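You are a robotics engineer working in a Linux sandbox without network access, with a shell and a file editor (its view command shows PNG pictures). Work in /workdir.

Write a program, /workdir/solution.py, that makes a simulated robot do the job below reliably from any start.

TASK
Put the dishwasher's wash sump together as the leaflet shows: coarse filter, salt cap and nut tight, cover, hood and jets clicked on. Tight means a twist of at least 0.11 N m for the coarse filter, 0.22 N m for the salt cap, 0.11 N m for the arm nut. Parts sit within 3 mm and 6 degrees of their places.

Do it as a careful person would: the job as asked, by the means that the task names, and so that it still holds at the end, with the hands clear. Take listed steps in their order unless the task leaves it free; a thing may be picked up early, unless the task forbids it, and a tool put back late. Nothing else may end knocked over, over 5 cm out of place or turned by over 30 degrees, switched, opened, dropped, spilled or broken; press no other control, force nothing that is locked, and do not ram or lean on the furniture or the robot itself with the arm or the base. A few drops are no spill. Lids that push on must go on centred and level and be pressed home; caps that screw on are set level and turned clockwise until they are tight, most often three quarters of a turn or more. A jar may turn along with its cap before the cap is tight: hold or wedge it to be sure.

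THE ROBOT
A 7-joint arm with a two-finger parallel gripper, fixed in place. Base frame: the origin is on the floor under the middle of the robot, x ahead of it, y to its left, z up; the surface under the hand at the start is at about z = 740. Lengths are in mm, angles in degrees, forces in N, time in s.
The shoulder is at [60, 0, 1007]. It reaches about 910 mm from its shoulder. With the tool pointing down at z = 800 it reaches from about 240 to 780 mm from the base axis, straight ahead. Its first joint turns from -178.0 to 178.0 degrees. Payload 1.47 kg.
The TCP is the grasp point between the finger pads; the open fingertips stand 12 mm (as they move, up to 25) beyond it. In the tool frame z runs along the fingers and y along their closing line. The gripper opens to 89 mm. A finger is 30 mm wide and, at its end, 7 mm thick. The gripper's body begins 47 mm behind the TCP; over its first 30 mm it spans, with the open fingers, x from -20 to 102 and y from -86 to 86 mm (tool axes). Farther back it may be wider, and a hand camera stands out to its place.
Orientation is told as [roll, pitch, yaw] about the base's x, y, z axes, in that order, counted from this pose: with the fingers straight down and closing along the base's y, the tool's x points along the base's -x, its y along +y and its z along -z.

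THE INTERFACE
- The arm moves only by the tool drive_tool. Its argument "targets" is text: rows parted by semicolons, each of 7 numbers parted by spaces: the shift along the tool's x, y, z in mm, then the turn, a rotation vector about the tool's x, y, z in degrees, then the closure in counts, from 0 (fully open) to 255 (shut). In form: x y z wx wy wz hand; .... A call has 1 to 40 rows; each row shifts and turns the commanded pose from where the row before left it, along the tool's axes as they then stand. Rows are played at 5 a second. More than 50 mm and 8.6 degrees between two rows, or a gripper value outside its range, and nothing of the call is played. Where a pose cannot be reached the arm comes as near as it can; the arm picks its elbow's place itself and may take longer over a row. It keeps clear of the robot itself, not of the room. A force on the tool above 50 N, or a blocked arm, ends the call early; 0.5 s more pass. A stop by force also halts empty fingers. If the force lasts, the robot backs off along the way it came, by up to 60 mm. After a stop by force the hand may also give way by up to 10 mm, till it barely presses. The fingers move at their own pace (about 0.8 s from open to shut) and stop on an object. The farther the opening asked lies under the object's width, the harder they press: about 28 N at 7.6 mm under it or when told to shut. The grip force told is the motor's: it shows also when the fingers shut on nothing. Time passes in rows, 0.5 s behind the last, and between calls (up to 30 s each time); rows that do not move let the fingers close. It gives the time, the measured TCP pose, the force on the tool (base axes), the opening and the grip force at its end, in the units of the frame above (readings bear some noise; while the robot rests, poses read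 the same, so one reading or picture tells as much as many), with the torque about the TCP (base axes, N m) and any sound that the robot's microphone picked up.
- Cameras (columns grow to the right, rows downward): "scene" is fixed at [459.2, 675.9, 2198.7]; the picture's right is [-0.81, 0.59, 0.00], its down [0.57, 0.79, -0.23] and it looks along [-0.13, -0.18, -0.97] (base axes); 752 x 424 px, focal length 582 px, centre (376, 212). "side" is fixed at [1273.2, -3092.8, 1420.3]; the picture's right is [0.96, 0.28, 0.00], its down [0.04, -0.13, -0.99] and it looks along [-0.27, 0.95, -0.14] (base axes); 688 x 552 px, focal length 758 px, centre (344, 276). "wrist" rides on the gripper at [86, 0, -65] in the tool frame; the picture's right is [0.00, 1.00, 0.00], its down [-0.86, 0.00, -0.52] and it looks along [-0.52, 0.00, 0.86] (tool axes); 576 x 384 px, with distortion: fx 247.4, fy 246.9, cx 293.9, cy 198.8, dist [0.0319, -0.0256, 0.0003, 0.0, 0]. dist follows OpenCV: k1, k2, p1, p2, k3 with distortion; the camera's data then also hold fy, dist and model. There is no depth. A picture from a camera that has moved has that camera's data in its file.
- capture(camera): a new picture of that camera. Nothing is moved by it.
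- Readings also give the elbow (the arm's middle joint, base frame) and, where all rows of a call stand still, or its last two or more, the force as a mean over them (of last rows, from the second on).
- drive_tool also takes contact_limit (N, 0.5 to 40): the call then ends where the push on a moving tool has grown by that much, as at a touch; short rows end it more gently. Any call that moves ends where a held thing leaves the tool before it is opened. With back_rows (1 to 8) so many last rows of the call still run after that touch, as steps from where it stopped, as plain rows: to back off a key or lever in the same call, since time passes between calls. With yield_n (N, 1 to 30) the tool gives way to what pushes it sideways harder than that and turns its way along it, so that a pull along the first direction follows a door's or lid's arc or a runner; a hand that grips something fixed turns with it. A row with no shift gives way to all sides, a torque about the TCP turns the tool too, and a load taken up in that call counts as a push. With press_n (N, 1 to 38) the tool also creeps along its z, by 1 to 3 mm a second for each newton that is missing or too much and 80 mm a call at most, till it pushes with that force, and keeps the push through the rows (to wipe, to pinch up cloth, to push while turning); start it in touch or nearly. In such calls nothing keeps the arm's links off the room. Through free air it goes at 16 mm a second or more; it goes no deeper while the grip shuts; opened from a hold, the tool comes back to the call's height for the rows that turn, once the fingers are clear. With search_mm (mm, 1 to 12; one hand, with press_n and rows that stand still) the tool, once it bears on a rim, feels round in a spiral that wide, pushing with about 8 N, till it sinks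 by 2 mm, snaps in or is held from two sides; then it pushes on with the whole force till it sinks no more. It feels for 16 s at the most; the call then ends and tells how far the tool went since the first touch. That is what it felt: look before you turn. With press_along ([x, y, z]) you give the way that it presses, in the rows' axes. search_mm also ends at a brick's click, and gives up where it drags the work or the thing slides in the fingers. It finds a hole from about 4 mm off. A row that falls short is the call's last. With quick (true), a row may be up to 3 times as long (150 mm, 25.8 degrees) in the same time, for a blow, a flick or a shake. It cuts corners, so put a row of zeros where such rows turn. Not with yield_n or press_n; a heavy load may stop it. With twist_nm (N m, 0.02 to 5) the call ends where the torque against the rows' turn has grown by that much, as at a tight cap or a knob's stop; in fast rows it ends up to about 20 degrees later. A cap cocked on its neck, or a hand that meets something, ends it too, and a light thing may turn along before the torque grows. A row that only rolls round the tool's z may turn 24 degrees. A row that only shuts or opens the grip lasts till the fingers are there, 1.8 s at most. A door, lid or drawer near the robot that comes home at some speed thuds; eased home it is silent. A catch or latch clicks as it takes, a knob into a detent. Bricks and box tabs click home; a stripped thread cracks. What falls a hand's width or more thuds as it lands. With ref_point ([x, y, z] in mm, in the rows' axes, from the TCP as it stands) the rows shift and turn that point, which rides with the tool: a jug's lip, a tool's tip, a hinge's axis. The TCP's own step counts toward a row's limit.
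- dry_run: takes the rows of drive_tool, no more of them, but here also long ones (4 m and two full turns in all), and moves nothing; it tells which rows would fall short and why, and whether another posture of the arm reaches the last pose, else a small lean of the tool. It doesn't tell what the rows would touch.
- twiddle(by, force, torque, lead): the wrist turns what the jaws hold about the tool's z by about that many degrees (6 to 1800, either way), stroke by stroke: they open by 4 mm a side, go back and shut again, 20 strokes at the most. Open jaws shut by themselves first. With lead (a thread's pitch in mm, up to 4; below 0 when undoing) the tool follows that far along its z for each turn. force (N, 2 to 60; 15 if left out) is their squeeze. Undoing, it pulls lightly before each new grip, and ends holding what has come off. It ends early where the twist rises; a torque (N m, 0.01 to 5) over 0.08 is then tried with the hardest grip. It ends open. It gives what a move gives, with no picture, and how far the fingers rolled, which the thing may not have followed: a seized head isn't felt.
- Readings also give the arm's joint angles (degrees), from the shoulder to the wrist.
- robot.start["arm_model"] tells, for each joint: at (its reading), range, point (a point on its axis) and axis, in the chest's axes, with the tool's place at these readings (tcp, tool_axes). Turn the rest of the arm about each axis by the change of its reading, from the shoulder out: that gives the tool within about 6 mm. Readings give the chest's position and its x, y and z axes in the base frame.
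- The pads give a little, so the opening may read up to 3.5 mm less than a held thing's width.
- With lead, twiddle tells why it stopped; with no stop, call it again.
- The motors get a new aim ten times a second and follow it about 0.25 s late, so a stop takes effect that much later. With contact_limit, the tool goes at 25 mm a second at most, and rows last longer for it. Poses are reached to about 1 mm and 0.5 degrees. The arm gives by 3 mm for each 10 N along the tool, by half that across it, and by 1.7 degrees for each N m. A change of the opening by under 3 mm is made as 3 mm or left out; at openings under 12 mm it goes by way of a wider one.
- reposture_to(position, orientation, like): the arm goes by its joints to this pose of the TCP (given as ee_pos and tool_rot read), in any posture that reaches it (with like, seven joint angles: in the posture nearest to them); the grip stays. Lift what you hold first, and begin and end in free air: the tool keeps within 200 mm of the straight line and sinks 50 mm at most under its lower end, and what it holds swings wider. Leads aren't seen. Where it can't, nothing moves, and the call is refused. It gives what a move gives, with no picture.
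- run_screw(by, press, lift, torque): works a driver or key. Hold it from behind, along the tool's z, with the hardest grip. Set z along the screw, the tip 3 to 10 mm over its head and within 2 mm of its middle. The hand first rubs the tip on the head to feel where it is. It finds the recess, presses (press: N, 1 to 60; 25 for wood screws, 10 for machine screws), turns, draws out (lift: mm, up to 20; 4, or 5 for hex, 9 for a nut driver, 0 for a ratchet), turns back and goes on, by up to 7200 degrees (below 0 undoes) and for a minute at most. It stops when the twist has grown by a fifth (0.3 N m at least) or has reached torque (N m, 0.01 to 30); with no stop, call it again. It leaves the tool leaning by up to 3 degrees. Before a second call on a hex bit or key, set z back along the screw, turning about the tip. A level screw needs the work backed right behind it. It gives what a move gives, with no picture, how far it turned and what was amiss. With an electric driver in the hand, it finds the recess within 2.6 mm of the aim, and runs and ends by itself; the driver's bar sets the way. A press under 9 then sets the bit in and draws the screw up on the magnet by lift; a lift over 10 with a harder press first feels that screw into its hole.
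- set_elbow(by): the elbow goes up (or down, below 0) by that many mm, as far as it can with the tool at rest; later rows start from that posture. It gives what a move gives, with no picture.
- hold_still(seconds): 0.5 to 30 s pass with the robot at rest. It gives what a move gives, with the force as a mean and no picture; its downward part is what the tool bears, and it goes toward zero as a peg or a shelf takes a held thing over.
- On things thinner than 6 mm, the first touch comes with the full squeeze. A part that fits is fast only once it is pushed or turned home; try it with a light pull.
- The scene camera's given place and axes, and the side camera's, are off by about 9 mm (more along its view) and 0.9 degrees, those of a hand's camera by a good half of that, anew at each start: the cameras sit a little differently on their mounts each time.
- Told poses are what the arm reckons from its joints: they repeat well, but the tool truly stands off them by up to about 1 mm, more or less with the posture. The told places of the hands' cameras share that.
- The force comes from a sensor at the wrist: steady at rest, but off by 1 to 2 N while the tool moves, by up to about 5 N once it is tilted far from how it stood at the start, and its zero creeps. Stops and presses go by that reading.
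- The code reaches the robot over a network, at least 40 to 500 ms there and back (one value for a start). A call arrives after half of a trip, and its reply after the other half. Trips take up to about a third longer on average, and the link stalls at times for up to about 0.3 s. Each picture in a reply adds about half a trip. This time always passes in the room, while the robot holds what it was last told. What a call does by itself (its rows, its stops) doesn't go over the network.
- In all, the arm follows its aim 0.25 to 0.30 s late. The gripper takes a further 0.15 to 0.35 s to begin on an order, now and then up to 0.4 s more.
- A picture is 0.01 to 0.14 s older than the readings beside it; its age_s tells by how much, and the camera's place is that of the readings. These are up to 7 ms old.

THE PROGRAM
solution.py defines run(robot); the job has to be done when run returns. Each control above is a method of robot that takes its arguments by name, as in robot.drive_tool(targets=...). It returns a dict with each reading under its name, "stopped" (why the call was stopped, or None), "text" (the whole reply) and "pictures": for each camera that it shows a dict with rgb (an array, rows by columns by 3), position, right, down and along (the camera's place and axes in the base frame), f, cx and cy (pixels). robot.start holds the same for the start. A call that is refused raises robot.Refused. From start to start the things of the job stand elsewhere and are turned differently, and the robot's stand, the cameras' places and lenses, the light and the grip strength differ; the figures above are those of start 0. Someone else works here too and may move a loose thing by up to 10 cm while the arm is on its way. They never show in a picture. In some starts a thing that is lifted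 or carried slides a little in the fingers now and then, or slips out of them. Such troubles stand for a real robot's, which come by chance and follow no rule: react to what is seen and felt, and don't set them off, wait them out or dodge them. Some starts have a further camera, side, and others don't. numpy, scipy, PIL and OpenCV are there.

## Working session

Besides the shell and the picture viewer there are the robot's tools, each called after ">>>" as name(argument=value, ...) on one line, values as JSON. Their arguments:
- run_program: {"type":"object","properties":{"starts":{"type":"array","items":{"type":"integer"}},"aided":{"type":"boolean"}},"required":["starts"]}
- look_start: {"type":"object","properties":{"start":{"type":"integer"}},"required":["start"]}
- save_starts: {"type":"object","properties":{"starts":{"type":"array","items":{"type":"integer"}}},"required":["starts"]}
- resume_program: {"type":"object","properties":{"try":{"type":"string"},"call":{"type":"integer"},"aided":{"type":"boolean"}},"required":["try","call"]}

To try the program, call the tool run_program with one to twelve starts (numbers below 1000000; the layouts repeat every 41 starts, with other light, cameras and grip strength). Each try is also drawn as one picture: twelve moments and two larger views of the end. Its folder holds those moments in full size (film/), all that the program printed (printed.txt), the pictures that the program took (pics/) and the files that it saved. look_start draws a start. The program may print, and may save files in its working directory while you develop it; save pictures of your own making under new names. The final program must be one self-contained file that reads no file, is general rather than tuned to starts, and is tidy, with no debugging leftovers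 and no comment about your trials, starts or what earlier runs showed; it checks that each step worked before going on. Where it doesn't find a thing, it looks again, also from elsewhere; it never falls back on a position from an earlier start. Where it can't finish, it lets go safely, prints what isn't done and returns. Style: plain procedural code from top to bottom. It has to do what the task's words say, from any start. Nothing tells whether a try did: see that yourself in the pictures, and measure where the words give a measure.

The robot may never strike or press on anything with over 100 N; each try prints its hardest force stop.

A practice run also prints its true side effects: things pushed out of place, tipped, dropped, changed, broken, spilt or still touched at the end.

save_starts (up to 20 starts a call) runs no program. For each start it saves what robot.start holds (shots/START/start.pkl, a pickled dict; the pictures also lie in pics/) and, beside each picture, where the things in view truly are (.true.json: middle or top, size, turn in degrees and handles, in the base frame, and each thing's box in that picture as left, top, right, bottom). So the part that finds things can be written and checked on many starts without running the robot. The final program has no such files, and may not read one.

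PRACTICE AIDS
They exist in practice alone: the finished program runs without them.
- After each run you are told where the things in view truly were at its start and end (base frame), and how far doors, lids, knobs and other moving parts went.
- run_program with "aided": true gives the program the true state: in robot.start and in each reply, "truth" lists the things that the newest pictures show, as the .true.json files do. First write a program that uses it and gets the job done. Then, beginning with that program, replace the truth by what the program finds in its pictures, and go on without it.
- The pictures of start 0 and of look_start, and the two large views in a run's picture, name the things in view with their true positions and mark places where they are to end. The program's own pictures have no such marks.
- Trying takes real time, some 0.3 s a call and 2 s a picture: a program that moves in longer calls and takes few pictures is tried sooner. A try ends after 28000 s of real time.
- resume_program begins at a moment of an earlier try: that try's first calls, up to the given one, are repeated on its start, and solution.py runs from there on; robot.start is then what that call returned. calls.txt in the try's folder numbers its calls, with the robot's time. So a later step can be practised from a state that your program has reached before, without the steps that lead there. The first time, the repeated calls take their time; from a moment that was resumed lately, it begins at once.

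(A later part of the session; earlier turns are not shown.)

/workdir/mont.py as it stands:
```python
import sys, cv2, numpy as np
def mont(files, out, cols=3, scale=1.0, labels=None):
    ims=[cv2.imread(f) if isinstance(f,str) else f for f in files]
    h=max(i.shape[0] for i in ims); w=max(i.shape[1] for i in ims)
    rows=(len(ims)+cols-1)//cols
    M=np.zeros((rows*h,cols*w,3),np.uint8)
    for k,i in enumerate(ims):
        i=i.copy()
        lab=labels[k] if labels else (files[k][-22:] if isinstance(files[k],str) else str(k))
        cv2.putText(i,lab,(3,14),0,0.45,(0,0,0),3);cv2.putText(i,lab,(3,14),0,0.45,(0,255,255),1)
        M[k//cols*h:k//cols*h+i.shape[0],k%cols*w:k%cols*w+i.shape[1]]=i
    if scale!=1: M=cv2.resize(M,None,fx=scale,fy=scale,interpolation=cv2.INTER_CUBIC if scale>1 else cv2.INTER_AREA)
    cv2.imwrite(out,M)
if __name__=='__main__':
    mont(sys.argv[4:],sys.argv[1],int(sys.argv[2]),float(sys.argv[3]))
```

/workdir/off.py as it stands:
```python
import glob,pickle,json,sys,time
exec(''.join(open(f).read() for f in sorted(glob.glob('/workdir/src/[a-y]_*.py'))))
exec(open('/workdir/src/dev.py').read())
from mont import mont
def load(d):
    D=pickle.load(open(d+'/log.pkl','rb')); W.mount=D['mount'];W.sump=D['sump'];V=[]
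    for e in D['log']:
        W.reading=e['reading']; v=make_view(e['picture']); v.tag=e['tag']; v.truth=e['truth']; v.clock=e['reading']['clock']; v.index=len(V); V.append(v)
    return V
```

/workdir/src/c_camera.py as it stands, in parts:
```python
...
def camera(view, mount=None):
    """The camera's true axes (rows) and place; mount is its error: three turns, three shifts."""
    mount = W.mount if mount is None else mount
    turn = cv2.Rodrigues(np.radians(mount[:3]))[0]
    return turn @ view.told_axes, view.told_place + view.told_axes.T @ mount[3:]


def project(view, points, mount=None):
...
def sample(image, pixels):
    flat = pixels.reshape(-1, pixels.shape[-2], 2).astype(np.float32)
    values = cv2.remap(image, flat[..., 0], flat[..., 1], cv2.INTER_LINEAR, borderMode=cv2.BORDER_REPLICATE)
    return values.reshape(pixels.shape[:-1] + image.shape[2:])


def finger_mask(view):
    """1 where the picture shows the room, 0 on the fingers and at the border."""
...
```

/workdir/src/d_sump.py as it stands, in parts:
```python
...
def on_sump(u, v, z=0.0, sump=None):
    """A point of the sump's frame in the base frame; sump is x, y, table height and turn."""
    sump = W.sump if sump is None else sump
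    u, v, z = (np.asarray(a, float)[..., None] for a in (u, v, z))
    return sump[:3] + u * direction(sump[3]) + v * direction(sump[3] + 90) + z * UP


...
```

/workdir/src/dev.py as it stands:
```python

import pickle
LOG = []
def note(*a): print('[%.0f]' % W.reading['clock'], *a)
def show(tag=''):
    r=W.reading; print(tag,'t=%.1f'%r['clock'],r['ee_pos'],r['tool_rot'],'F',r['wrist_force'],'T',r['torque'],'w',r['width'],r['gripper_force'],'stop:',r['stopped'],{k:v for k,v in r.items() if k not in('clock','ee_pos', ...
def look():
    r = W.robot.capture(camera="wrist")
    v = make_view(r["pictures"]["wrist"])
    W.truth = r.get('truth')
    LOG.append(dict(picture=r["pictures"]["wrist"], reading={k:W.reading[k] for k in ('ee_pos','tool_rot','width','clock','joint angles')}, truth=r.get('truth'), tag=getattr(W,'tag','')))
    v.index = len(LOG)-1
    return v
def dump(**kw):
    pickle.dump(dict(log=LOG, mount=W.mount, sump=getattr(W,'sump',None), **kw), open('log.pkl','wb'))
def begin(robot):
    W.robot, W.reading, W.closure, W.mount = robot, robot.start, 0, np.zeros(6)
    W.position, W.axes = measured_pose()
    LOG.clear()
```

>>> run_program(starts=[0,1,2,3,4,5,6,7,8,9,10,11], aided=true)

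```text
start 0: the program ran to its end; ended at 65 s after 36 calls; force stops 0; side effects: none; picture: runs/008_start0/film.png
truly, at the start (base frame, mm): fine filter middle [147.0, 696.0, 763.0], turned -27.0 degrees; filter plate middle [34.0, 564.0, 749.0], turned 130.0 degrees; pump impeller middle [377.0, 557.0, 757.0], turned 38.0 degrees; pump seal middle [518.0, 267.0, 751.0], turned -51.0 degrees; check valve middle [414.0, 356.0, 756.0], turned -11.0 degrees; salt seal middle [452.0, 213.0, 751.0], turned -51.0 degrees; bearing ring middle [394.0, 166.0, 751.0], turned -51.0 degrees; spray arm middle [228.0, 336.0, 752.0], turned -44.0 degrees; coarse filter middle [239.0, 670.0, 764.0], turned -100.0 degrees; pump cover middle [163.0, 588.0, 753.0], turned -156.0 degrees; valve hood middle [366.0, 311.0, 754.0], turned -21.0 degrees; salt cap middle [507.0, 415.0, 750.0], turned -49.0 degrees; arm nut middle [478.0, 338.0, 749.0], turned -85.0 degrees; spray jet middle [232.0, 419.0, 748.0], turned -170.0 degrees; spray jet middle [231.0, 265.0, 748.0], turned -151.0 degrees; spray jet middle [489.0, 161.0, 748.0], turned -172.0 degrees
truly, at the end (base frame, mm): fine filter middle [147.0, 696.0, 763.0], turned -27.0 degrees; filter plate middle [34.0, 564.0, 749.0], turned 130.0 degrees; pump impeller middle [377.0, 557.0, 757.0], turned 38.0 degrees; pump seal middle [518.0, 267.0, 751.0], turned -51.0 degrees; check valve middle [414.0, 356.0, 756.0], turned -11.0 degrees; salt seal middle [452.0, 213.0, 751.0], turned -51.0 degrees; bearing ring middle [394.0, 166.0, 751.0], turned -51.0 degrees; spray arm middle [228.0, 336.0, 752.0], turned -44.0 degrees; coarse filter middle [239.0, 670.0, 764.0], turned -100.0 degrees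; pump cover middle [163.0, 588.0, 753.0], turned -156.0 degrees; valve hood middle [366.0, 311.0, 754.0], turned -21.0 degrees; salt cap middle [507.0, 415.0, 750.0], turned -49.0 degrees; arm nut middle [478.0, 338.0, 749.0], turned -85.0 degrees; spray jet middle [232.0, 419.0, 748.0], turned -170.0 degrees; spray jet middle [231.0, 265.0, 748.0], turned -151.0 degrees; spray jet middle [489.0, 161.0, 748.0], turned -172.0 degrees
[7] sump score (np.float32(0.76219684), array([310., 470., 740.,  46.]))
[37] sump [314.11 469.3  740.74  45.18] mount [-0.16 -0.39  0.14 -0.89 -3.51 -3.9 ] agreement 0.7445833333333334
[0.54, 0.49, 0.53, 0.74, 0.4, 0.69, 0.65, 0.73, 0.67, 0.71]

start 1: the program ran to its end; ended at 68 s after 36 calls; force stops 0; side effects: none; picture: runs/008_start1/film.png
truly, at the start (base frame, mm): fine filter middle [293.0, 705.0, 763.0], turned 156.0 degrees; filter plate middle [155.0, 549.0, 749.0], turned 87.0 degrees; pump impeller middle [334.0, 641.0, 757.0], turned -24.0 degrees; pump seal middle [577.0, 339.0, 751.0], turned -44.0 degrees; check valve middle [526.0, 119.0, 756.0], turned 81.0 degrees; salt seal middle [518.0, 278.0, 751.0], turned -44.0 degrees; bearing ring middle [466.0, 224.0, 751.0], turned -44.0 degrees; spray arm middle [334.0, 343.0, 752.0], turned -41.0 degrees; coarse filter middle [430.0, 597.0, 764.0], turned 24.0 degrees; pump cover middle [238.0, 652.0, 753.0], turned 52.0 degrees; valve hood middle [702.0, 355.0, 754.0], turned 69.0 degrees; salt cap middle [524.0, 513.0, 750.0], turned 124.0 degrees; arm nut middle [683.0, 252.0, 749.0], turned -104.0 degrees; spray jet middle [627.0, 260.0, 748.0], turned 141.0 degrees; spray jet middle [443.0, 168.0, 748.0], turned -161.0 degrees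; ring rest middle [522.0, 281.0, 744.0], turned -44.0 degrees
truly, at the end (base frame, mm): fine filter middle [293.0, 705.0, 763.0], turned 156.0 degrees; filter plate middle [155.0, 549.0, 749.0], turned 87.0 degrees; pump impeller middle [334.0, 641.0, 757.0], turned -24.0 degrees; pump seal middle [577.0, 339.0, 751.0], turned -44.0 degrees; check valve middle [526.0, 119.0, 756.0], turned 81.0 degrees; salt seal middle [518.0, 278.0, 751.0], turned -44.0 degrees; bearing ring middle [466.0, 224.0, 751.0], turned -44.0 degrees; spray arm middle [334.0, 343.0, 752.0], turned -41.0 degrees; coarse filter middle [430.0, 597.0, 764.0], turned 24.0 degrees; pump cover middle [238.0, 652.0, 753.0], turned 52.0 degrees; valve hood middle [702.0, 355.0, 754.0], turned 69.0 degrees; salt cap middle [524.0, 513.0, 750.0], turned 124.0 degrees; arm nut middle [683.0, 252.0, 749.0], turned -104.0 degrees; spray jet middle [627.0, 260.0, 748.0], turned 141.0 degrees; spray jet middle [443.0, 168.0, 748.0], turned -161.0 degrees; spray jet middle [175.0, 433.0, 748.0], turned 50.0 degrees
[7] sump score (np.float32(0.74336255), array([424., 424., 740.,  44.]))
[37] sump [418.83 433.08 740.66  45.22] mount [-0.13  0.22 -0.08 -6.68  0.94 -4.55] agreement 0.7558333333333334
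[0.62, 0.51, 0.58, 0.6, 0.54, 0.67, 0.61, 0.69, 0.65, 0.69]

start 2: the program ran to its end; ended at 72 s after 36 calls; force stops 0; side effects: none; picture: runs/008_start2/film.png
truly, at the start (base frame, mm): fine filter middle [158.0, 590.0, 763.0], turned 118.0 degrees; filter plate middle [32.0, 567.0, 749.0], turned 31.0 degrees; pump seal middle [548.0, 368.0, 751.0], turned -41.0 degrees; check valve middle [391.0, 141.0, 756.0], turned 152.0 degrees; salt seal middle [492.0, 304.0, 751.0], turned -41.0 degrees; bearing ring middle [442.0, 248.0, 751.0], turned -41.0 degrees; spray arm middle [224.0, 369.0, 752.0], turned -44.0 degrees; coarse filter middle [226.0, 762.0, 764.0], turned -98.0 degrees; pump cover middle [278.0, 674.0, 753.0], turned -176.0 degrees; valve hood middle [392.0, 323.0, 754.0], turned -61.0 degrees; salt cap middle [645.0, 380.0, 750.0], turned 117.0 degrees; arm nut middle [436.0, 168.0, 749.0], turned -8.0 degrees; spray jet middle [353.0, 221.0, 748.0], turned -35.0 degrees; spray jet middle [194.0, 330.0, 748.0], turned 112.0 degrees; spray jet middle [470.0, 214.0, 748.0], turned 46.0 degrees; sump leaflet middle [515.0, 660.0, 873.0], turned -48.0 degrees
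truly, at the end (base frame, mm): fine filter middle [158.0, 590.0, 763.0], turned 118.0 degrees; filter plate middle [32.0, 567.0, 749.0], turned 31.0 degrees; pump seal middle [548.0, 368.0, 751.0], turned -41.0 degrees; check valve middle [391.0, 141.0, 756.0], turned 152.0 degrees; salt seal middle [492.0, 304.0, 751.0], turned -41.0 degrees; bearing ring middle [442.0, 248.0, 751.0], turned -41.0 degrees; spray arm middle [224.0, 369.0, 752.0], turned -44.0 degrees; coarse filter middle [226.0, 762.0, 764.0], turned -98.0 degrees; pump cover middle [278.0, 674.0, 753.0], turned -176.0 degrees; valve hood middle [392.0, 323.0, 754.0], turned -61.0 degrees; salt cap middle [645.0, 380.0, 750.0], turned 117.0 degrees; arm nut middle [436.0, 168.0, 749.0], turned -8.0 degrees; spray jet middle [353.0, 221.0, 748.0], turned -35.0 degrees; spray jet middle [194.0, 330.0, 748.0], turned 112.0 degrees; spray jet middle [470.0, 214.0, 748.0], turned 46.0 degrees; prong tip middle [471.0, 92.0, 749.0], turned -45.0 degrees
[8] sump score (np.float32(0.7796943), array([314., 468., 740.,  46.]))
[40] sump [312.26 469.61 740.73  45.44] mount [ 0.16  0.1   0.28 -2.19 -0.96  1.75] agreement 0.7354166666666667
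[0.61, 0.55, 0.54, 0.79, 0.55, 0.74, 0.7, 0.75, 0.68, 0.73]

start 3: the program ran to its end; ended at 85 s after 42 calls; force stops 0; side effects: none; picture: runs/008_start3/film.png
truly, at the start (base frame, mm): fine filter middle [505.0, 311.0, 763.0], turned -55.0 degrees; filter plate middle [326.0, 304.0, 749.0], turned -65.0 degrees; pump impeller middle [432.0, 370.0, 757.0], turned -79.0 degrees; pump seal middle [590.0, -213.0, 751.0], turned -95.0 degrees; check valve middle [270.0, -271.0, 756.0], turned -31.0 degrees; salt seal middle [506.0, -206.0, 751.0], turned -95.0 degrees; bearing ring middle [431.0, -200.0, 751.0], turned -95.0 degrees; spray arm middle [286.0, 47.0, 752.0], turned -88.0 degrees; coarse filter middle [565.0, 226.0, 764.0], turned -146.0 degrees; pump cover middle [624.0, 340.0, 753.0], turned 133.0 degrees; valve hood middle [370.0, -147.0, 754.0], turned -148.0 degrees; salt cap middle [573.0, -87.0, 750.0], turned -105.0 degrees; arm nut middle [449.0, -271.0, 749.0], turned 22.0 degrees; spray jet middle [338.0, 9.0, 748.0], turned 106.0 degrees; spray jet middle [265.0, -150.0, 748.0], turned -167.0 degrees; spray jet middle [403.0, -89.0, 748.0], turned -168.0 degrees
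truly, at the end (base frame, mm): fine filter middle [505.0, 311.0, 763.0], turned -55.0 degrees; filter plate middle [326.0, 304.0, 749.0], turned -65.0 degrees; pump impeller middle [432.0, 370.0, 757.0], turned -79.0 degrees; pump seal middle [590.0, -213.0, 751.0], turned -95.0 degrees; check valve middle [270.0, -271.0, 756.0], turned -31.0 degrees; salt seal middle [506.0, -206.0, 751.0], turned -95.0 degrees; bearing ring middle [431.0, -200.0, 751.0], turned -95.0 degrees; spray arm middle [286.0, 47.0, 752.0], turned -88.0 degrees; coarse filter middle [565.0, 226.0, 764.0], turned -146.0 degrees; pump cover middle [624.0, 340.0, 753.0], turned 133.0 degrees; valve hood middle [370.0, -147.0, 754.0], turned -148.0 degrees; salt cap middle [573.0, -87.0, 750.0], turned -105.0 degrees; arm nut middle [449.0, -271.0, 749.0], turned 22.0 degrees; spray jet middle [338.0, 9.0, 748.0], turned 106.0 degrees; spray jet middle [265.0, -150.0, 748.0], turned -167.0 degrees; spray jet middle [403.0, -89.0, 748.0], turned -168.0 degrees
[7] sump score (np.float32(0.40884018), array([ 566.,  254.,  740., -160.]))
[10] sump score (np.float32(0.40884018), array([ 566.,  254.,  740., -160.]))
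[15] sump score (np.float32(0.41160965), array([450.,  62., 740.,   0.]))
[19] sump score (np.float32(0.69427073), array([450.,  62., 740.,   0.]))
[50] sump [4.5357e+02 5.9820e+01 7.4005e+02 3.3000e-01] mount [ 0.18  0.17  0.23  2.85 -6.06 -5.4 ] agreement 0.7558333333333334
[0.58, 0.49, 0.54, 0.7, 0.39, 0.7, 0.65, 0.75, 0.66, 0.7]

start 4: the program ran to its end; ended at 80 s after 36 calls; force stops 0; side effects: none; picture: runs/008_start4/film.png
truly, at the start (base frame, mm): fine filter middle [302.0, 571.0, 763.0], turned 173.0 degrees; filter plate middle [22.0, 519.0, 749.0], turned -121.0 degrees; pump impeller middle [161.0, 493.0, 757.0], turned 169.0 degrees; pump seal middle [570.0, 305.0, 751.0], turned -33.0 degrees; check valve middle [453.0, 62.0, 756.0], turned 71.0 degrees; bearing ring middle [482.0, 171.0, 751.0], turned -33.0 degrees; spray arm middle [170.0, 316.0, 752.0], turned -50.0 degrees; coarse filter middle [355.0, 493.0, 764.0], turned -76.0 degrees; pump cover middle [139.0, 601.0, 753.0], turned -67.0 degrees; valve hood middle [378.0, 218.0, 754.0], turned -113.0 degrees; salt cap middle [316.0, 158.0, 750.0], turned -28.0 degrees; arm nut middle [646.0, 263.0, 749.0], turned -130.0 degrees; spray jet middle [420.0, 292.0, 748.0], turned -7.0 degrees; spray jet middle [406.0, 145.0, 748.0], turned -98.0 degrees; sump leaflet middle [479.0, 618.0, 873.0], turned -47.0 degrees
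truly, at the end (base frame, mm): fine filter middle [302.0, 571.0, 763.0], turned 173.0 degrees; filter plate middle [22.0, 519.0, 749.0], turned -121.0 degrees; pump impeller middle [161.0, 493.0, 757.0], turned 169.0 degrees; pump seal middle [570.0, 305.0, 751.0], turned -33.0 degrees; check valve middle [453.0, 62.0, 756.0], turned 71.0 degrees; salt seal middle [523.0, 234.0, 751.0], turned -33.0 degrees; bearing ring middle [482.0, 171.0, 751.0], turned -33.0 degrees; spray arm middle [170.0, 316.0, 752.0], turned -50.0 degrees; coarse filter middle [355.0, 493.0, 764.0], turned -76.0 degrees; pump cover middle [139.0, 601.0, 753.0], turned -67.0 degrees; valve hood middle [378.0, 218.0, 754.0], turned -113.0 degrees; salt cap middle [316.0, 158.0, 750.0], turned -28.0 degrees; arm nut middle [646.0, 263.0, 749.0], turned -130.0 degrees; spray jet middle [562.0, 173.0, 748.0], turned 13.0 degrees; spray jet middle [420.0, 292.0, 748.0], turned -7.0 degrees; spray jet middle [406.0, 145.0, 748.0], turned -98.0 degrees
[8] sump score (np.float32(0.76169735), array([312., 406., 740.,  46.]))
[41] sump [313.27 397.82 740.38  44.99] mount [ 0.25 -0.18 -0.28  1.23  3.26  7.02] agreement 0.7654166666666666
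[0.59, 0.52, 0.54, 0.79, 0.44, 0.73, 0.67, 0.77, 0.67, 0.75]

start 5: the program ran to its end; ended at 68 s after 36 calls; force stops 0; side effects: none; picture: runs/008_start5/film.png
truly, at the start (base frame, mm): fine filter middle [246.0, 666.0, 763.0], turned 109.0 degrees; filter plate middle [96.0, 497.0, 749.0], turned 40.0 degrees; pump seal middle [588.0, 270.0, 751.0], turned -57.0 degrees; check valve middle [555.0, 406.0, 756.0], turned -4.0 degrees; salt seal middle [516.0, 224.0, 751.0], turned -57.0 degrees; bearing ring middle [453.0, 183.0, 751.0], turned -57.0 degrees; spray arm middle [289.0, 296.0, 752.0], turned -45.0 degrees; coarse filter middle [444.0, 490.0, 764.0], turned -36.0 degrees; pump cover middle [357.0, 590.0, 753.0], turned 66.0 degrees; valve hood middle [752.0, 308.0, 754.0], turned -72.0 degrees; salt cap middle [582.0, 138.0, 750.0], turned -49.0 degrees; arm nut middle [631.0, 322.0, 749.0], turned -92.0 degrees; spray jet middle [433.0, 248.0, 748.0], turned -155.0 degrees; spray jet middle [674.0, 259.0, 748.0], turned -143.0 degrees; ring rest middle [520.0, 227.0, 744.0], turned -57.0 degrees; plate hoop middle [656.0, 62.0, 798.0], turned 45.0 degrees
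truly, at the end (base frame, mm): fine filter middle [246.0, 666.0, 763.0], turned 109.0 degrees; filter plate middle [96.0, 497.0, 749.0], turned 40.0 degrees; pump impeller middle [263.0, 534.0, 757.0], turned -131.0 degrees; pump seal middle [588.0, 270.0, 751.0], turned -57.0 degrees; check valve middle [555.0, 406.0, 756.0], turned -4.0 degrees; salt seal middle [516.0, 224.0, 751.0], turned -57.0 degrees; bearing ring middle [453.0, 183.0, 751.0], turned -57.0 degrees; spray arm middle [289.0, 296.0, 752.0], turned -45.0 degrees; coarse filter middle [444.0, 490.0, 764.0], turned -36.0 degrees; pump cover middle [357.0, 590.0, 753.0], turned 66.0 degrees; valve hood middle [752.0, 308.0, 754.0], turned -72.0 degrees; salt cap middle [582.0, 138.0, 750.0], turned -49.0 degrees; arm nut middle [631.0, 322.0, 749.0], turned -92.0 degrees; spray jet middle [136.0, 403.0, 748.0], turned 60.0 degrees; spray jet middle [433.0, 248.0, 748.0], turned -155.0 degrees; spray jet middle [674.0, 259.0, 748.0], turned -143.0 degrees
[7] sump score (np.float32(0.8163617), array([380., 404., 740.,  46.]))
[37] sump [383.33 399.18 740.37  45.89] mount [ 0.03 -0.44  0.67  0.39 -1.07  2.51] agreement 0.6970833333333334
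[0.66, 0.54, 0.52, 0.74, 0.47, 0.73, 0.69, 0.76, 0.69, 0.75]

start 6: the program ran to its end; ended at 77 s after 36 calls; force stops 0; side effects: none; picture: runs/008_start6/film.png
truly, at the start (base frame, mm): fine filter middle [251.0, 764.0, 763.0], turned -24.0 degrees; filter plate middle [147.0, 511.0, 749.0], turned -42.0 degrees; pump impeller middle [60.0, 562.0, 757.0], turned -52.0 degrees; pump seal middle [639.0, 368.0, 751.0], turned -43.0 degrees; check valve middle [526.0, 453.0, 756.0], turned 122.0 degrees; salt seal middle [581.0, 306.0, 751.0], turned -43.0 degrees; bearing ring middle [530.0, 251.0, 751.0], turned -43.0 degrees; spray arm middle [312.0, 374.0, 752.0], turned -43.0 degrees; coarse filter middle [329.0, 657.0, 764.0], turned 111.0 degrees; pump cover middle [208.0, 631.0, 753.0], turned 18.0 degrees; valve hood middle [560.0, 208.0, 754.0], turned 23.0 degrees; salt cap middle [451.0, 564.0, 750.0], turned -112.0 degrees; arm nut middle [400.0, 197.0, 749.0], turned 124.0 degrees; spray jet middle [472.0, 278.0, 748.0], turned 176.0 degrees; spray jet middle [685.0, 327.0, 748.0], turned 171.0 degrees; spray jet middle [679.0, 423.0, 748.0], turned 71.0 degrees
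truly, at the end (base frame, mm): fine filter middle [251.0, 764.0, 763.0], turned -24.0 degrees; filter plate middle [147.0, 511.0, 749.0], turned -42.0 degrees; pump impeller middle [60.0, 562.0, 757.0], turned -52.0 degrees; pump seal middle [639.0, 368.0, 751.0], turned -43.0 degrees; check valve middle [526.0, 453.0, 756.0], turned 122.0 degrees; salt seal middle [581.0, 306.0, 751.0], turned -43.0 degrees; bearing ring middle [530.0, 251.0, 751.0], turned -43.0 degrees; spray arm middle [312.0, 374.0, 752.0], turned -43.0 degrees; coarse filter middle [329.0, 657.0, 764.0], turned 111.0 degrees; pump cover middle [208.0, 631.0, 753.0], turned 18.0 degrees; valve hood middle [560.0, 208.0, 754.0], turned 23.0 degrees; salt cap middle [451.0, 564.0, 750.0], turned -112.0 degrees; arm nut middle [400.0, 197.0, 749.0], turned 124.0 degrees; spray jet middle [472.0, 278.0, 748.0], turned 176.0 degrees; spray jet middle [685.0, 327.0, 748.0], turned 171.0 degrees; ring rest middle [584.0, 310.0, 744.0], turned -43.0 degrees
[8] sump score (np.float32(0.79613495), array([370., 470., 740.,  46.]))
[42] sump [383.08 469.66 740.76  45.3 ] mount [ 0.03 -0.54 -0.22  0.93 -9.94 -1.54] agreement 0.745
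[0.64, 0.45, 0.49, 0.72, 0.38, 0.73, 0.69, 0.74, 0.62, 0.75]

start 7: the program ran to its end; ended at 69 s after 36 calls; force stops 0; side effects: none; picture: runs/008_start7/film.png
truly, at the start (base frame, mm): fine filter middle [290.0, 622.0, 763.0], turned 17.0 degrees; filter plate middle [97.0, 475.0, 749.0], turned 62.0 degrees; pump impeller middle [198.0, 638.0, 757.0], turned -97.0 degrees; pump seal middle [639.0, 292.0, 751.0], turned -45.0 degrees; check valve middle [694.0, 256.0, 756.0], turned 163.0 degrees; salt seal middle [578.0, 232.0, 751.0], turned -45.0 degrees; bearing ring middle [525.0, 179.0, 751.0], turned -45.0 degrees; spray arm middle [268.0, 301.0, 752.0], turned -43.0 degrees; coarse filter middle [358.0, 570.0, 764.0], turned 49.0 degrees; pump cover middle [236.0, 532.0, 753.0], turned -137.0 degrees; valve hood middle [709.0, 332.0, 754.0], turned 108.0 degrees; salt cap middle [544.0, 311.0, 750.0], turned 91.0 degrees; arm nut middle [562.0, 143.0, 749.0], turned 12.0 degrees; spray jet middle [463.0, 161.0, 748.0], turned 46.0 degrees; spray jet middle [457.0, 265.0, 748.0], turned 132.0 degrees; spray jet middle [424.0, 143.0, 748.0], turned -151.0 degrees
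truly, at the end (base frame, mm): fine filter middle [290.0, 622.0, 763.0], turned 17.0 degrees; filter plate middle [97.0, 475.0, 749.0], turned 62.0 degrees; pump impeller middle [198.0, 638.0, 757.0], turned -97.0 degrees; pump seal middle [639.0, 292.0, 751.0], turned -45.0 degrees; check valve middle [694.0, 256.0, 756.0], turned 163.0 degrees; salt seal middle [578.0, 232.0, 751.0], turned -45.0 degrees; bearing ring middle [525.0, 179.0, 751.0], turned -45.0 degrees; spray arm middle [268.0, 301.0, 752.0], turned -43.0 degrees; coarse filter middle [358.0, 570.0, 764.0], turned 49.0 degrees; pump cover middle [236.0, 532.0, 753.0], turned -137.0 degrees; valve hood middle [709.0, 332.0, 754.0], turned 108.0 degrees; salt cap middle [544.0, 311.0, 750.0], turned 91.0 degrees; arm nut middle [562.0, 143.0, 749.0], turned 12.0 degrees; spray jet middle [463.0, 161.0, 748.0], turned 46.0 degrees; spray jet middle [457.0, 265.0, 748.0], turned 132.0 degrees; spray jet middle [424.0, 143.0, 748.0], turned -151.0 degrees
[7] sump score (np.float32(0.83095616), array([386., 398., 740.,  46.]))
[38] sump [384.03 398.48 740.78  45.32] mount [ 0.47 -0.42  0.01 -4.12 -0.72 -1.02] agreement 0.745
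[0.68, 0.56, 0.51, 0.66, 0.52, 0.72, 0.67, 0.75, 0.68, 0.75]

start 8: the program ran to its end; ended at 71 s after 36 calls; force stops 0; side effects: none; picture: runs/008_start8/film.png
truly, at the start (base frame, mm): fine filter middle [421.0, 445.0, 763.0], turned -81.0 degrees; filter plate middle [72.0, 507.0, 749.0], turned -37.0 degrees; pump impeller middle [327.0, 589.0, 757.0], turned -126.0 degrees; pump seal middle [586.0, 292.0, 751.0], turned -55.0 degrees; salt seal middle [517.0, 243.0, 751.0], turned -55.0 degrees; bearing ring middle [455.0, 200.0, 751.0], turned -55.0 degrees; spray arm middle [215.0, 314.0, 752.0], turned -42.0 degrees; coarse filter middle [218.0, 613.0, 764.0], turned 10.0 degrees; pump cover middle [112.0, 605.0, 753.0], turned -138.0 degrees; valve hood middle [390.0, 126.0, 754.0], turned 168.0 degrees; salt cap middle [679.0, 344.0, 750.0], turned 15.0 degrees; arm nut middle [385.0, 205.0, 749.0], turned 90.0 degrees; spray jet middle [320.0, 133.0, 748.0], turned -173.0 degrees; spray jet middle [574.0, 217.0, 748.0], turned 131.0 degrees; spray jet middle [457.0, 269.0, 748.0], turned 37.0 degrees; ring rest middle [521.0, 246.0, 744.0], turned -55.0 degrees
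truly, at the end (base frame, mm): fine filter middle [421.0, 445.0, 763.0], turned -81.0 degrees; filter plate middle [72.0, 507.0, 749.0], turned -37.0 degrees; pump impeller middle [327.0, 589.0, 757.0], turned -126.0 degrees; pump seal middle [586.0, 292.0, 751.0], turned -55.0 degrees; check valve middle [147.0, 296.0, 756.0], turned 140.0 degrees; salt seal middle [517.0, 243.0, 751.0], turned -55.0 degrees; bearing ring middle [455.0, 200.0, 751.0], turned -55.0 degrees; spray arm middle [215.0, 314.0, 752.0], turned -42.0 degrees; coarse filter middle [218.0, 613.0, 764.0], turned 10.0 degrees; pump cover middle [112.0, 605.0, 753.0], turned -138.0 degrees; valve hood middle [390.0, 126.0, 754.0], turned 168.0 degrees; salt cap middle [679.0, 344.0, 750.0], turned 15.0 degrees; arm nut middle [385.0, 205.0, 749.0], turned 90.0 degrees; spray jet middle [320.0, 133.0, 748.0], turned -173.0 degrees; spray jet middle [574.0, 217.0, 748.0], turned 131.0 degrees; spray jet middle [457.0, 269.0, 748.0], turned 37.0 degrees
[7] sump score (np.float32(0.7566463), array([320., 404., 740.,  44.]))
[37] sump [313.35 398.22 740.49  45.17] mount [ 0.52 -0.24  0.49  0.53  0.92 -3.25] agreement 0.7704166666666666
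[0.58, 0.55, 0.46, 0.7, 0.52, 0.66, 0.67, 0.68, 0.65, 0.73]

start 9: the program ran to its end; ended at 66 s after 36 calls; force stops 0; side effects: none; picture: runs/008_start9/film.png
truly, at the start (base frame, mm): fine filter middle [153.0, 734.0, 763.0], turned 26.0 degrees; filter plate middle [133.0, 572.0, 749.0], turned -22.0 degrees; pump impeller middle [214.0, 689.0, 757.0], turned -121.0 degrees; pump seal middle [568.0, 344.0, 751.0], turned -51.0 degrees; check valve middle [425.0, 317.0, 756.0], turned 165.0 degrees; salt seal middle [502.0, 290.0, 751.0], turned -51.0 degrees; bearing ring middle [444.0, 243.0, 751.0], turned -51.0 degrees; spray arm middle [257.0, 339.0, 752.0], turned -50.0 degrees; coarse filter middle [279.0, 639.0, 764.0], turned 99.0 degrees; pump cover middle [46.0, 647.0, 753.0], turned 122.0 degrees; valve hood middle [678.0, 444.0, 754.0], turned 38.0 degrees; salt cap middle [494.0, 444.0, 750.0], turned -133.0 degrees; arm nut middle [394.0, 194.0, 749.0], turned -38.0 degrees; spray jet middle [468.0, 170.0, 748.0], turned -138.0 degrees; spray jet middle [228.0, 279.0, 748.0], turned -158.0 degrees; spray jet middle [381.0, 328.0, 748.0], turned -178.0 degrees
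truly, at the end (base frame, mm): fine filter middle [153.0, 734.0, 763.0], turned 26.0 degrees; filter plate middle [133.0, 572.0, 749.0], turned -22.0 degrees; pump impeller middle [214.0, 689.0, 757.0], turned -121.0 degrees; pump seal middle [568.0, 344.0, 751.0], turned -51.0 degrees; check valve middle [425.0, 317.0, 756.0], turned 165.0 degrees; salt seal middle [502.0, 290.0, 751.0], turned -51.0 degrees; bearing ring middle [444.0, 243.0, 751.0], turned -51.0 degrees; spray arm middle [257.0, 339.0, 752.0], turned -50.0 degrees; coarse filter middle [279.0, 639.0, 764.0], turned 99.0 degrees; pump cover middle [46.0, 647.0, 753.0], turned 122.0 degrees; valve hood middle [678.0, 444.0, 754.0], turned 38.0 degrees; salt cap middle [494.0, 444.0, 750.0], turned -133.0 degrees; arm nut middle [394.0, 194.0, 749.0], turned -38.0 degrees; spray jet middle [468.0, 170.0, 748.0], turned -138.0 degrees; spray jet middle [228.0, 279.0, 748.0], turned -158.0 degrees; spray jet middle [381.0, 328.0, 748.0], turned -178.0 degrees
[7] sump score (np.float32(0.7886837), array([318., 476., 740.,  46.]))
[36] sump [313.08 468.58 740.72  44.94] mount [ 0.63 -0.07 -0.21 -1.29  3.94  5.07] agreement 0.6616666666666666
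[0.54, 0.56, 0.5, 0.78, 0.55, 0.72, 0.69, 0.78, 0.69, 0.74]

start 10: the program ran to its end; ended at 73 s after 36 calls; force stops 0; side effects: none; picture: runs/008_start10/film.png
truly, at the start (base frame, mm): fine filter middle [311.0, 670.0, 763.0], turned 37.0 degrees; filter plate middle [128.0, 529.0, 749.0], turned -46.0 degrees; pump impeller middle [68.0, 592.0, 757.0], turned 63.0 degrees; pump seal middle [575.0, 359.0, 751.0], turned -31.0 degrees; check valve middle [547.0, 445.0, 756.0], turned 147.0 degrees; salt seal middle [530.0, 286.0, 751.0], turned -31.0 degrees; bearing ring middle [491.0, 222.0, 751.0], turned -31.0 degrees; spray arm middle [297.0, 383.0, 752.0], turned -50.0 degrees; coarse filter middle [227.0, 630.0, 764.0], turned -167.0 degrees; pump cover middle [169.0, 694.0, 753.0], turned -57.0 degrees; valve hood middle [777.0, 423.0, 754.0], turned 66.0 degrees; salt cap middle [610.0, 256.0, 750.0], turned -134.0 degrees; arm nut middle [555.0, 183.0, 749.0], turned -88.0 degrees; spray jet middle [471.0, 142.0, 748.0], turned 38.0 degrees; spray jet middle [428.0, 201.0, 748.0], turned -103.0 degrees; spray jet middle [384.0, 224.0, 748.0], turned -78.0 degrees
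truly, at the end (base frame, mm): fine filter middle [311.0, 670.0, 763.0], turned 37.0 degrees; filter plate middle [128.0, 529.0, 749.0], turned -46.0 degrees; pump impeller middle [68.0, 592.0, 757.0], turned 63.0 degrees; pump seal middle [575.0, 359.0, 751.0], turned -31.0 degrees; check valve middle [547.0, 445.0, 756.0], turned 147.0 degrees; salt seal middle [530.0, 286.0, 751.0], turned -31.0 degrees; bearing ring middle [491.0, 222.0, 751.0], turned -31.0 degrees; spray arm middle [297.0, 383.0, 752.0], turned -50.0 degrees; coarse filter middle [227.0, 630.0, 764.0], turned -167.0 degrees; pump cover middle [169.0, 694.0, 753.0], turned -57.0 degrees; valve hood middle [777.0, 423.0, 754.0], turned 66.0 degrees; salt cap middle [610.0, 256.0, 750.0], turned -134.0 degrees; arm nut middle [555.0, 183.0, 749.0], turned -88.0 degrees; spray jet middle [471.0, 142.0, 748.0], turned 38.0 degrees; spray jet middle [428.0, 201.0, 748.0], turned -103.0 degrees; spray jet middle [384.0, 224.0, 748.0], turned -78.0 degrees
[8] sump score (np.float32(0.74658203), array([382., 470., 740.,  46.]))
[41] sump [383.88 468.26 740.57  45.24] mount [-0.37 -0.33  0.07  3.94  1.04 -8.14] agreement 0.74375
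[0.51, 0.41, 0.42, 0.63, 0.35, 0.63, 0.57, 0.61, 0.62, 0.64]

start 11: the program ran to its end; ended at 67 s after 36 calls; force stops 0; side effects: none; picture: runs/008_start11/film.png
truly, at the start (base frame, mm): fine filter middle [247.0, 706.0, 763.0], turned 79.0 degrees; filter plate middle [27.0, 524.0, 749.0], turned 85.0 degrees; pump impeller middle [126.0, 383.0, 757.0], turned -146.0 degrees; pump seal middle [649.0, 417.0, 751.0], turned -58.0 degrees; check valve middle [505.0, 257.0, 756.0], turned 49.0 degrees; salt seal middle [577.0, 373.0, 751.0], turned -58.0 degrees; bearing ring middle [513.0, 333.0, 751.0], turned -58.0 degrees; spray arm middle [230.0, 374.0, 752.0], turned -40.0 degrees; coarse filter middle [208.0, 630.0, 764.0], turned 129.0 degrees; pump cover middle [122.0, 650.0, 753.0], turned -49.0 degrees; valve hood middle [325.0, 664.0, 754.0], turned -86.0 degrees; salt cap middle [396.0, 206.0, 750.0], turned -41.0 degrees; arm nut middle [574.0, 262.0, 749.0], turned -6.0 degrees; spray jet middle [465.0, 179.0, 748.0], turned -158.0 degrees; spray jet middle [443.0, 297.0, 748.0], turned 58.0 degrees; spray jet middle [391.0, 528.0, 748.0], turned -57.0 degrees
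truly, at the end (base frame, mm): fine filter middle [247.0, 706.0, 763.0], turned 79.0 degrees; filter plate middle [27.0, 524.0, 749.0], turned 85.0 degrees; pump impeller middle [126.0, 383.0, 757.0], turned -146.0 degrees; pump seal middle [649.0, 417.0, 751.0], turned -58.0 degrees; check valve middle [505.0, 257.0, 756.0], turned 49.0 degrees; salt seal middle [577.0, 373.0, 751.0], turned -58.0 degrees; bearing ring middle [513.0, 333.0, 751.0], turned -58.0 degrees; spray arm middle [230.0, 374.0, 752.0], turned -40.0 degrees; coarse filter middle [208.0, 630.0, 764.0], turned 129.0 degrees; pump cover middle [122.0, 650.0, 753.0], turned -49.0 degrees; valve hood middle [325.0, 664.0, 754.0], turned -86.0 degrees; salt cap middle [396.0, 206.0, 750.0], turned -41.0 degrees; arm nut middle [574.0, 262.0, 749.0], turned -6.0 degrees; spray jet middle [465.0, 179.0, 748.0], turned -158.0 degrees; spray jet middle [443.0, 297.0, 748.0], turned 58.0 degrees; spray jet middle [391.0, 528.0, 748.0], turned -57.0 degrees
[7] sump score (np.float32(0.7562199), array([312., 474., 740.,  44.]))
[36] sump [313.41 468.83 740.28  45.01] mount [-0.33 -0.1   0.34 -0.74  0.84  3.89] agreement 0.7475
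[0.54, 0.51, 0.57, 0.79, 0.43, 0.73, 0.7, 0.73, 0.65, 0.73]
```

```bash
cd /workdir; for d in $(ls -d runs/*|tail -12); do echo $d; cat $d/printed.txt; done
```

```text
runs/008_start0
[7] sump score (np.float32(0.76219684), array([310., 470., 740.,  46.]))
[37] sump [314.11 469.3  740.74  45.18] mount [-0.16 -0.39  0.14 -0.89 -3.51 -3.9 ] agreement 0.7445833333333334
[0.54, 0.49, 0.53, 0.74, 0.4, 0.69, 0.65, 0.73, 0.67, 0.71]
runs/008_start1
[7] sump score (np.float32(0.74336255), array([424., 424., 740.,  44.]))
[37] sump [418.83 433.08 740.66  45.22] mount [-0.13  0.22 -0.08 -6.68  0.94 -4.55] agreement 0.7558333333333334
[0.62, 0.51, 0.58, 0.6, 0.54, 0.67, 0.61, 0.69, 0.65, 0.69]
runs/008_start10
[8] sump score (np.float32(0.74658203), array([382., 470., 740.,  46.]))
[41] sump [383.88 468.26 740.57  45.24] mount [-0.37 -0.33  0.07  3.94  1.04 -8.14] agreement 0.74375
[0.51, 0.41, 0.42, 0.63, 0.35, 0.63, 0.57, 0.61, 0.62, 0.64]
runs/008_start11
[7] sump score (np.float32(0.7562199), array([312., 474., 740.,  44.]))
[36] sump [313.41 468.83 740.28  45.01] mount [-0.33 -0.1   0.34 -0.74  0.84  3.89] agreement 0.7475
[0.54, 0.51, 0.57, 0.79, 0.43, 0.73, 0.7, 0.73, 0.65, 0.73]
runs/008_start2
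[8] sump score (np.float32(0.7796943), array([314., 468., 740.,  46.]))
[40] sump [312.26 469.61 740.73  45.44] mount [ 0.16  0.1   0.28 -2.19 -0.96  1.75] agreement 0.7354166666666667
[0.61, 0.55, 0.54, 0.79, 0.55, 0.74, 0.7, 0.75, 0.68, 0.73]
runs/008_start3
[7] sump score (np.float32(0.40884018), array([ 566.,  254.,  740., -160.]))
[10] sump score (np.float32(0.40884018), array([ 566.,  254.,  740., -160.]))
[15] sump score (np.float32(0.41160965), array([450.,  62., 740.,   0.]))
[19] sump score (np.float32(0.69427073), array([450.,  62., 740.,   0.]))
[50] sump [4.5357e+02 5.9820e+01 7.4005e+02 3.3000e-01] mount [ 0.18  0.17  0.23  2.85 -6.06 -5.4 ] agreement 0.7558333333333334
[0.58, 0.49, 0.54, 0.7, 0.39, 0.7, 0.65, 0.75, 0.66, 0.7]
runs/008_start4
[8] sump score (np.float32(0.76169735), array([312., 406., 740.,  46.]))
[41] sump [313.27 397.82 740.38  44.99] mount [ 0.25 -0.18 -0.28  1.23  3.26  7.02] agreement 0.7654166666666666
[0.59, 0.52, 0.54, 0.79, 0.44, 0.73, 0.67, 0.77, 0.67, 0.75]
runs/008_start5
[7] sump score (np.float32(0.8163617), array([380., 404., 740.,  46.]))
[37] sump [383.33 399.18 740.37  45.89] mount [ 0.03 -0.44  0.67  0.39 -1.07  2.51] agreement 0.6970833333333334
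[0.66, 0.54, 0.52, 0.74, 0.47, 0.73, 0.69, 0.76, 0.69, 0.75]
runs/008_start6
[8] sump score (np.float32(0.79613495), array([370., 470., 740.,  46.]))
[42] sump [383.08 469.66 740.76  45.3 ] mount [ 0.03 -0.54 -0.22  0.93 -9.94 -1.54] agreement 0.745
[0.64, 0.45, 0.49, 0.72, 0.38, 0.73, 0.69, 0.74, 0.62, 0.75]
runs/008_start7
[7] sump score (np.float32(0.83095616), array([386., 398., 740.,  46.]))
[38] sump [384.03 398.48 740.78  45.32] mount [ 0.47 -0.42  0.01 -4.12 -0.72 -1.02] agreement 0.745
[0.68, 0.56, 0.51, 0.66, 0.52, 0.72, 0.67, 0.75, 0.68, 0.75]
runs/008_start8
[7] sump score (np.float32(0.7566463), array([320., 404., 740.,  44.]))
[37] sump [313.35 398.22 740.49  45.17] mount [ 0.52 -0.24  0.49  0.53  0.92 -3.25] agreement 0.7704166666666666
[0.58, 0.55, 0.46, 0.7, 0.52, 0.66, 0.67, 0.68, 0.65, 0.73]
runs/008_start9
[7] sump score (np.float32(0.7886837), array([318., 476., 740.,  46.]))
[36] sump [313.08 468.58 740.72  44.94] mount [ 0.63 -0.07 -0.21 -1.29  3.94  5.07] agreement 0.6616666666666666
[0.54, 0.56, 0.5, 0.78, 0.55, 0.72, 0.69, 0.78, 0.69, 0.74]
```

```bash
cd /workdir; cat > mos.py <<'EOF'
exec(open('off.py').read())
def mosaic(V,z=0,cell=2.0,U=(-330,330),Vv=(-560,520)):
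    u=np.arange(U[1],U[0],-cell);v=np.arange(Vv[1],Vv[0],-cell)
    G=on_sump(u[:,None]+0*v,v+0*u[:,None],z)
    acc=0;ws=0
    for w in V:
        px=project(w,G);m=sample(finger_mask(w),px)>0.9
        d=np.linalg.norm(G-camera(w)[1],axis=-1); wt=m*(300/d)**30
        acc=acc+sample(w.rgb,px)*wt[...,None];ws=ws+wt
    return (acc/(ws[...,None]+1e-30)).astype(np.uint8)[...,::-1].copy()
if __name__=='__main__':
    ims=[]
    for d in sys.argv[1:]:
        V=[v for v in load(d) if v.tag=='survey']; I=mosaic(V)
        for k in range(-500,501,100):
            for j in range(-300,301,100): cv2.circle(I,(int((520-k)/2),int((330-j)/2)),1,(0,255,0),-1)
        ims.append(I)
    mont(ims,'v/a.png',3,labels=sys.argv[1:])
EOF
python3 mos.py runs/008_start{0,1,2,3,4,5,6,7,8,9,10,11}
```

```text
(no output)
```

View /workdir/v/a.png

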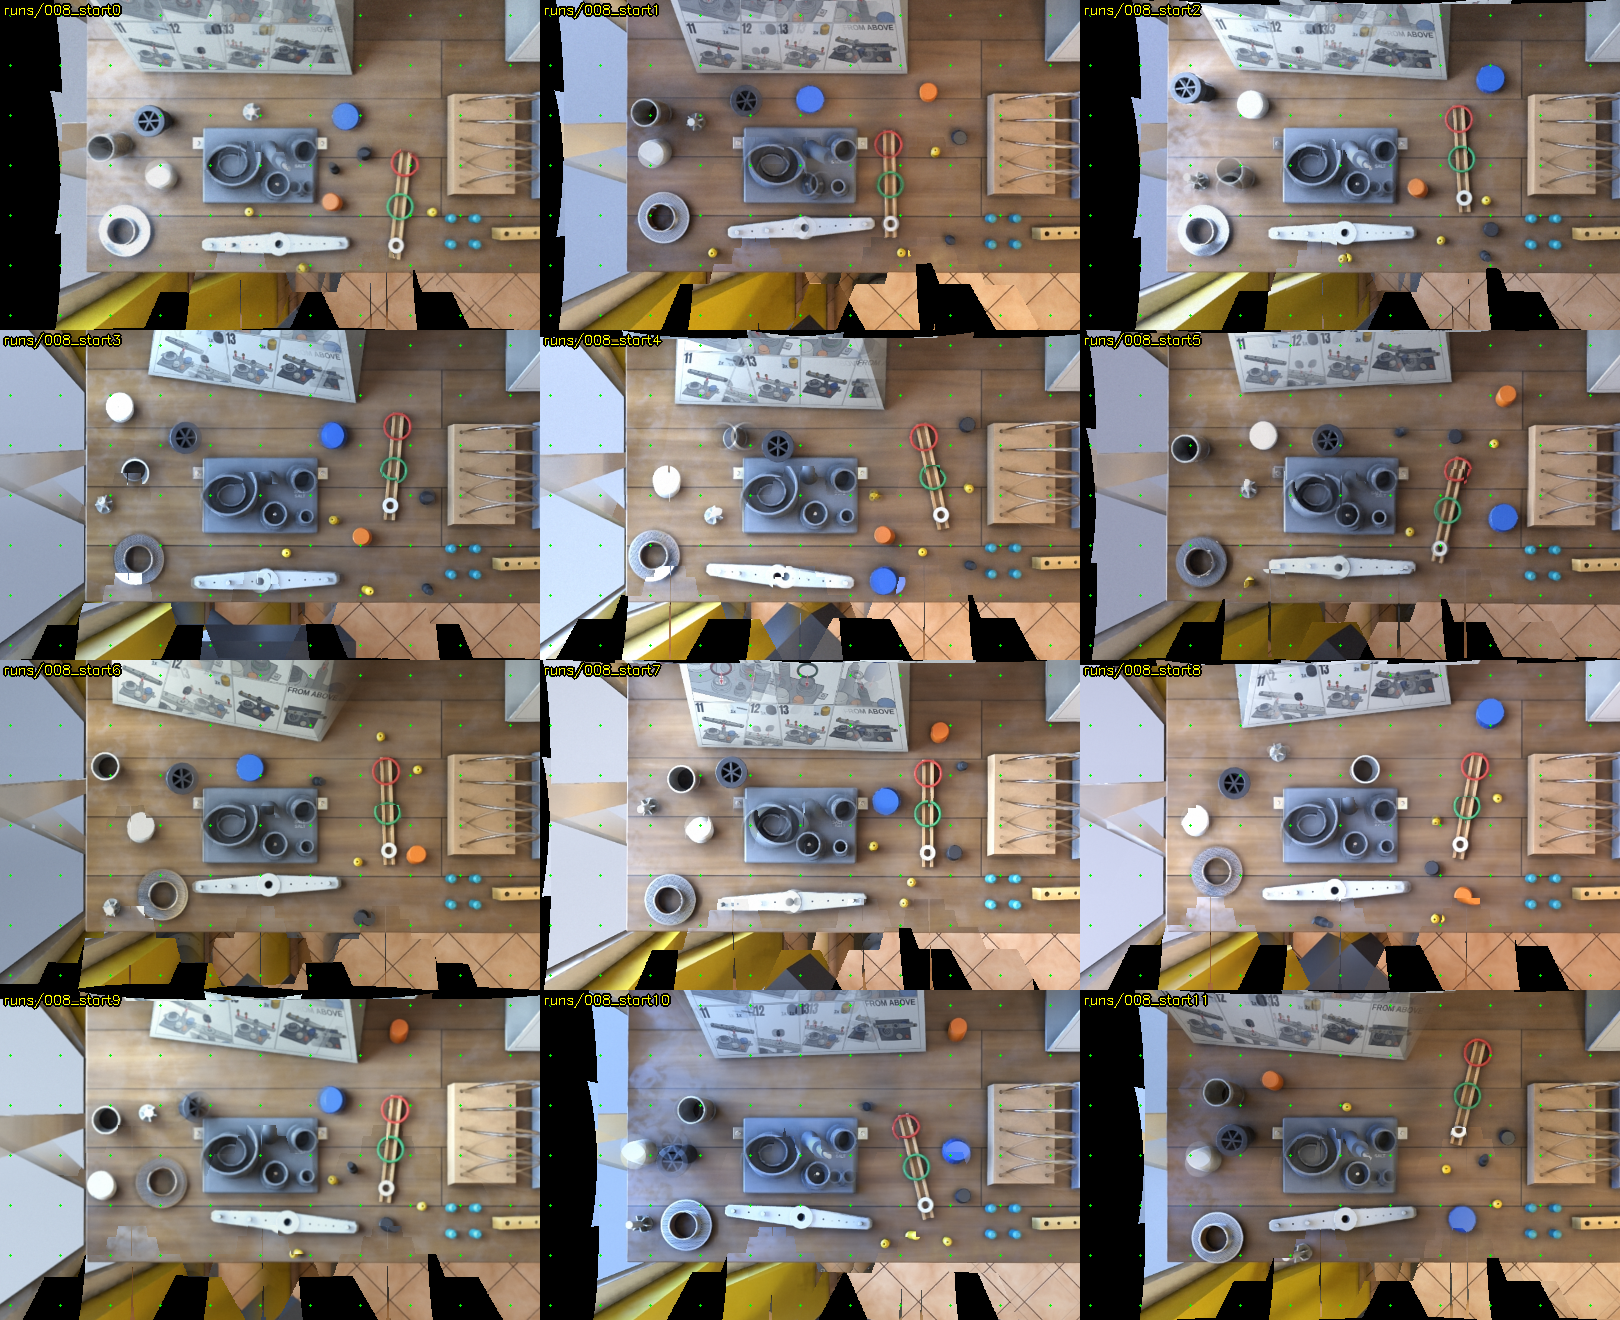

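```bash
cd /workdir; python3 - <<'EOF'
import pickle,cv2,numpy as np
from mont import mont
L=pickle.load(open('runs/006_start3/log.pkl','rb'))
ims=[cv2.resize(L[i]['rgb'][234:384,280:520,::-1],None,fx=3.5,fy=3.5,interpolation=cv2.INTER_CUBIC) for i in (0,3,6,9)]
ims=[(255*(i/255.)**0.7).astype(np.uint8) for i in ims]
mont(ims,'v/a.png',2,labels=[str(L[i]['width']) for i in (0,3,6,9)])
EOF
```

```text
(no output)
```

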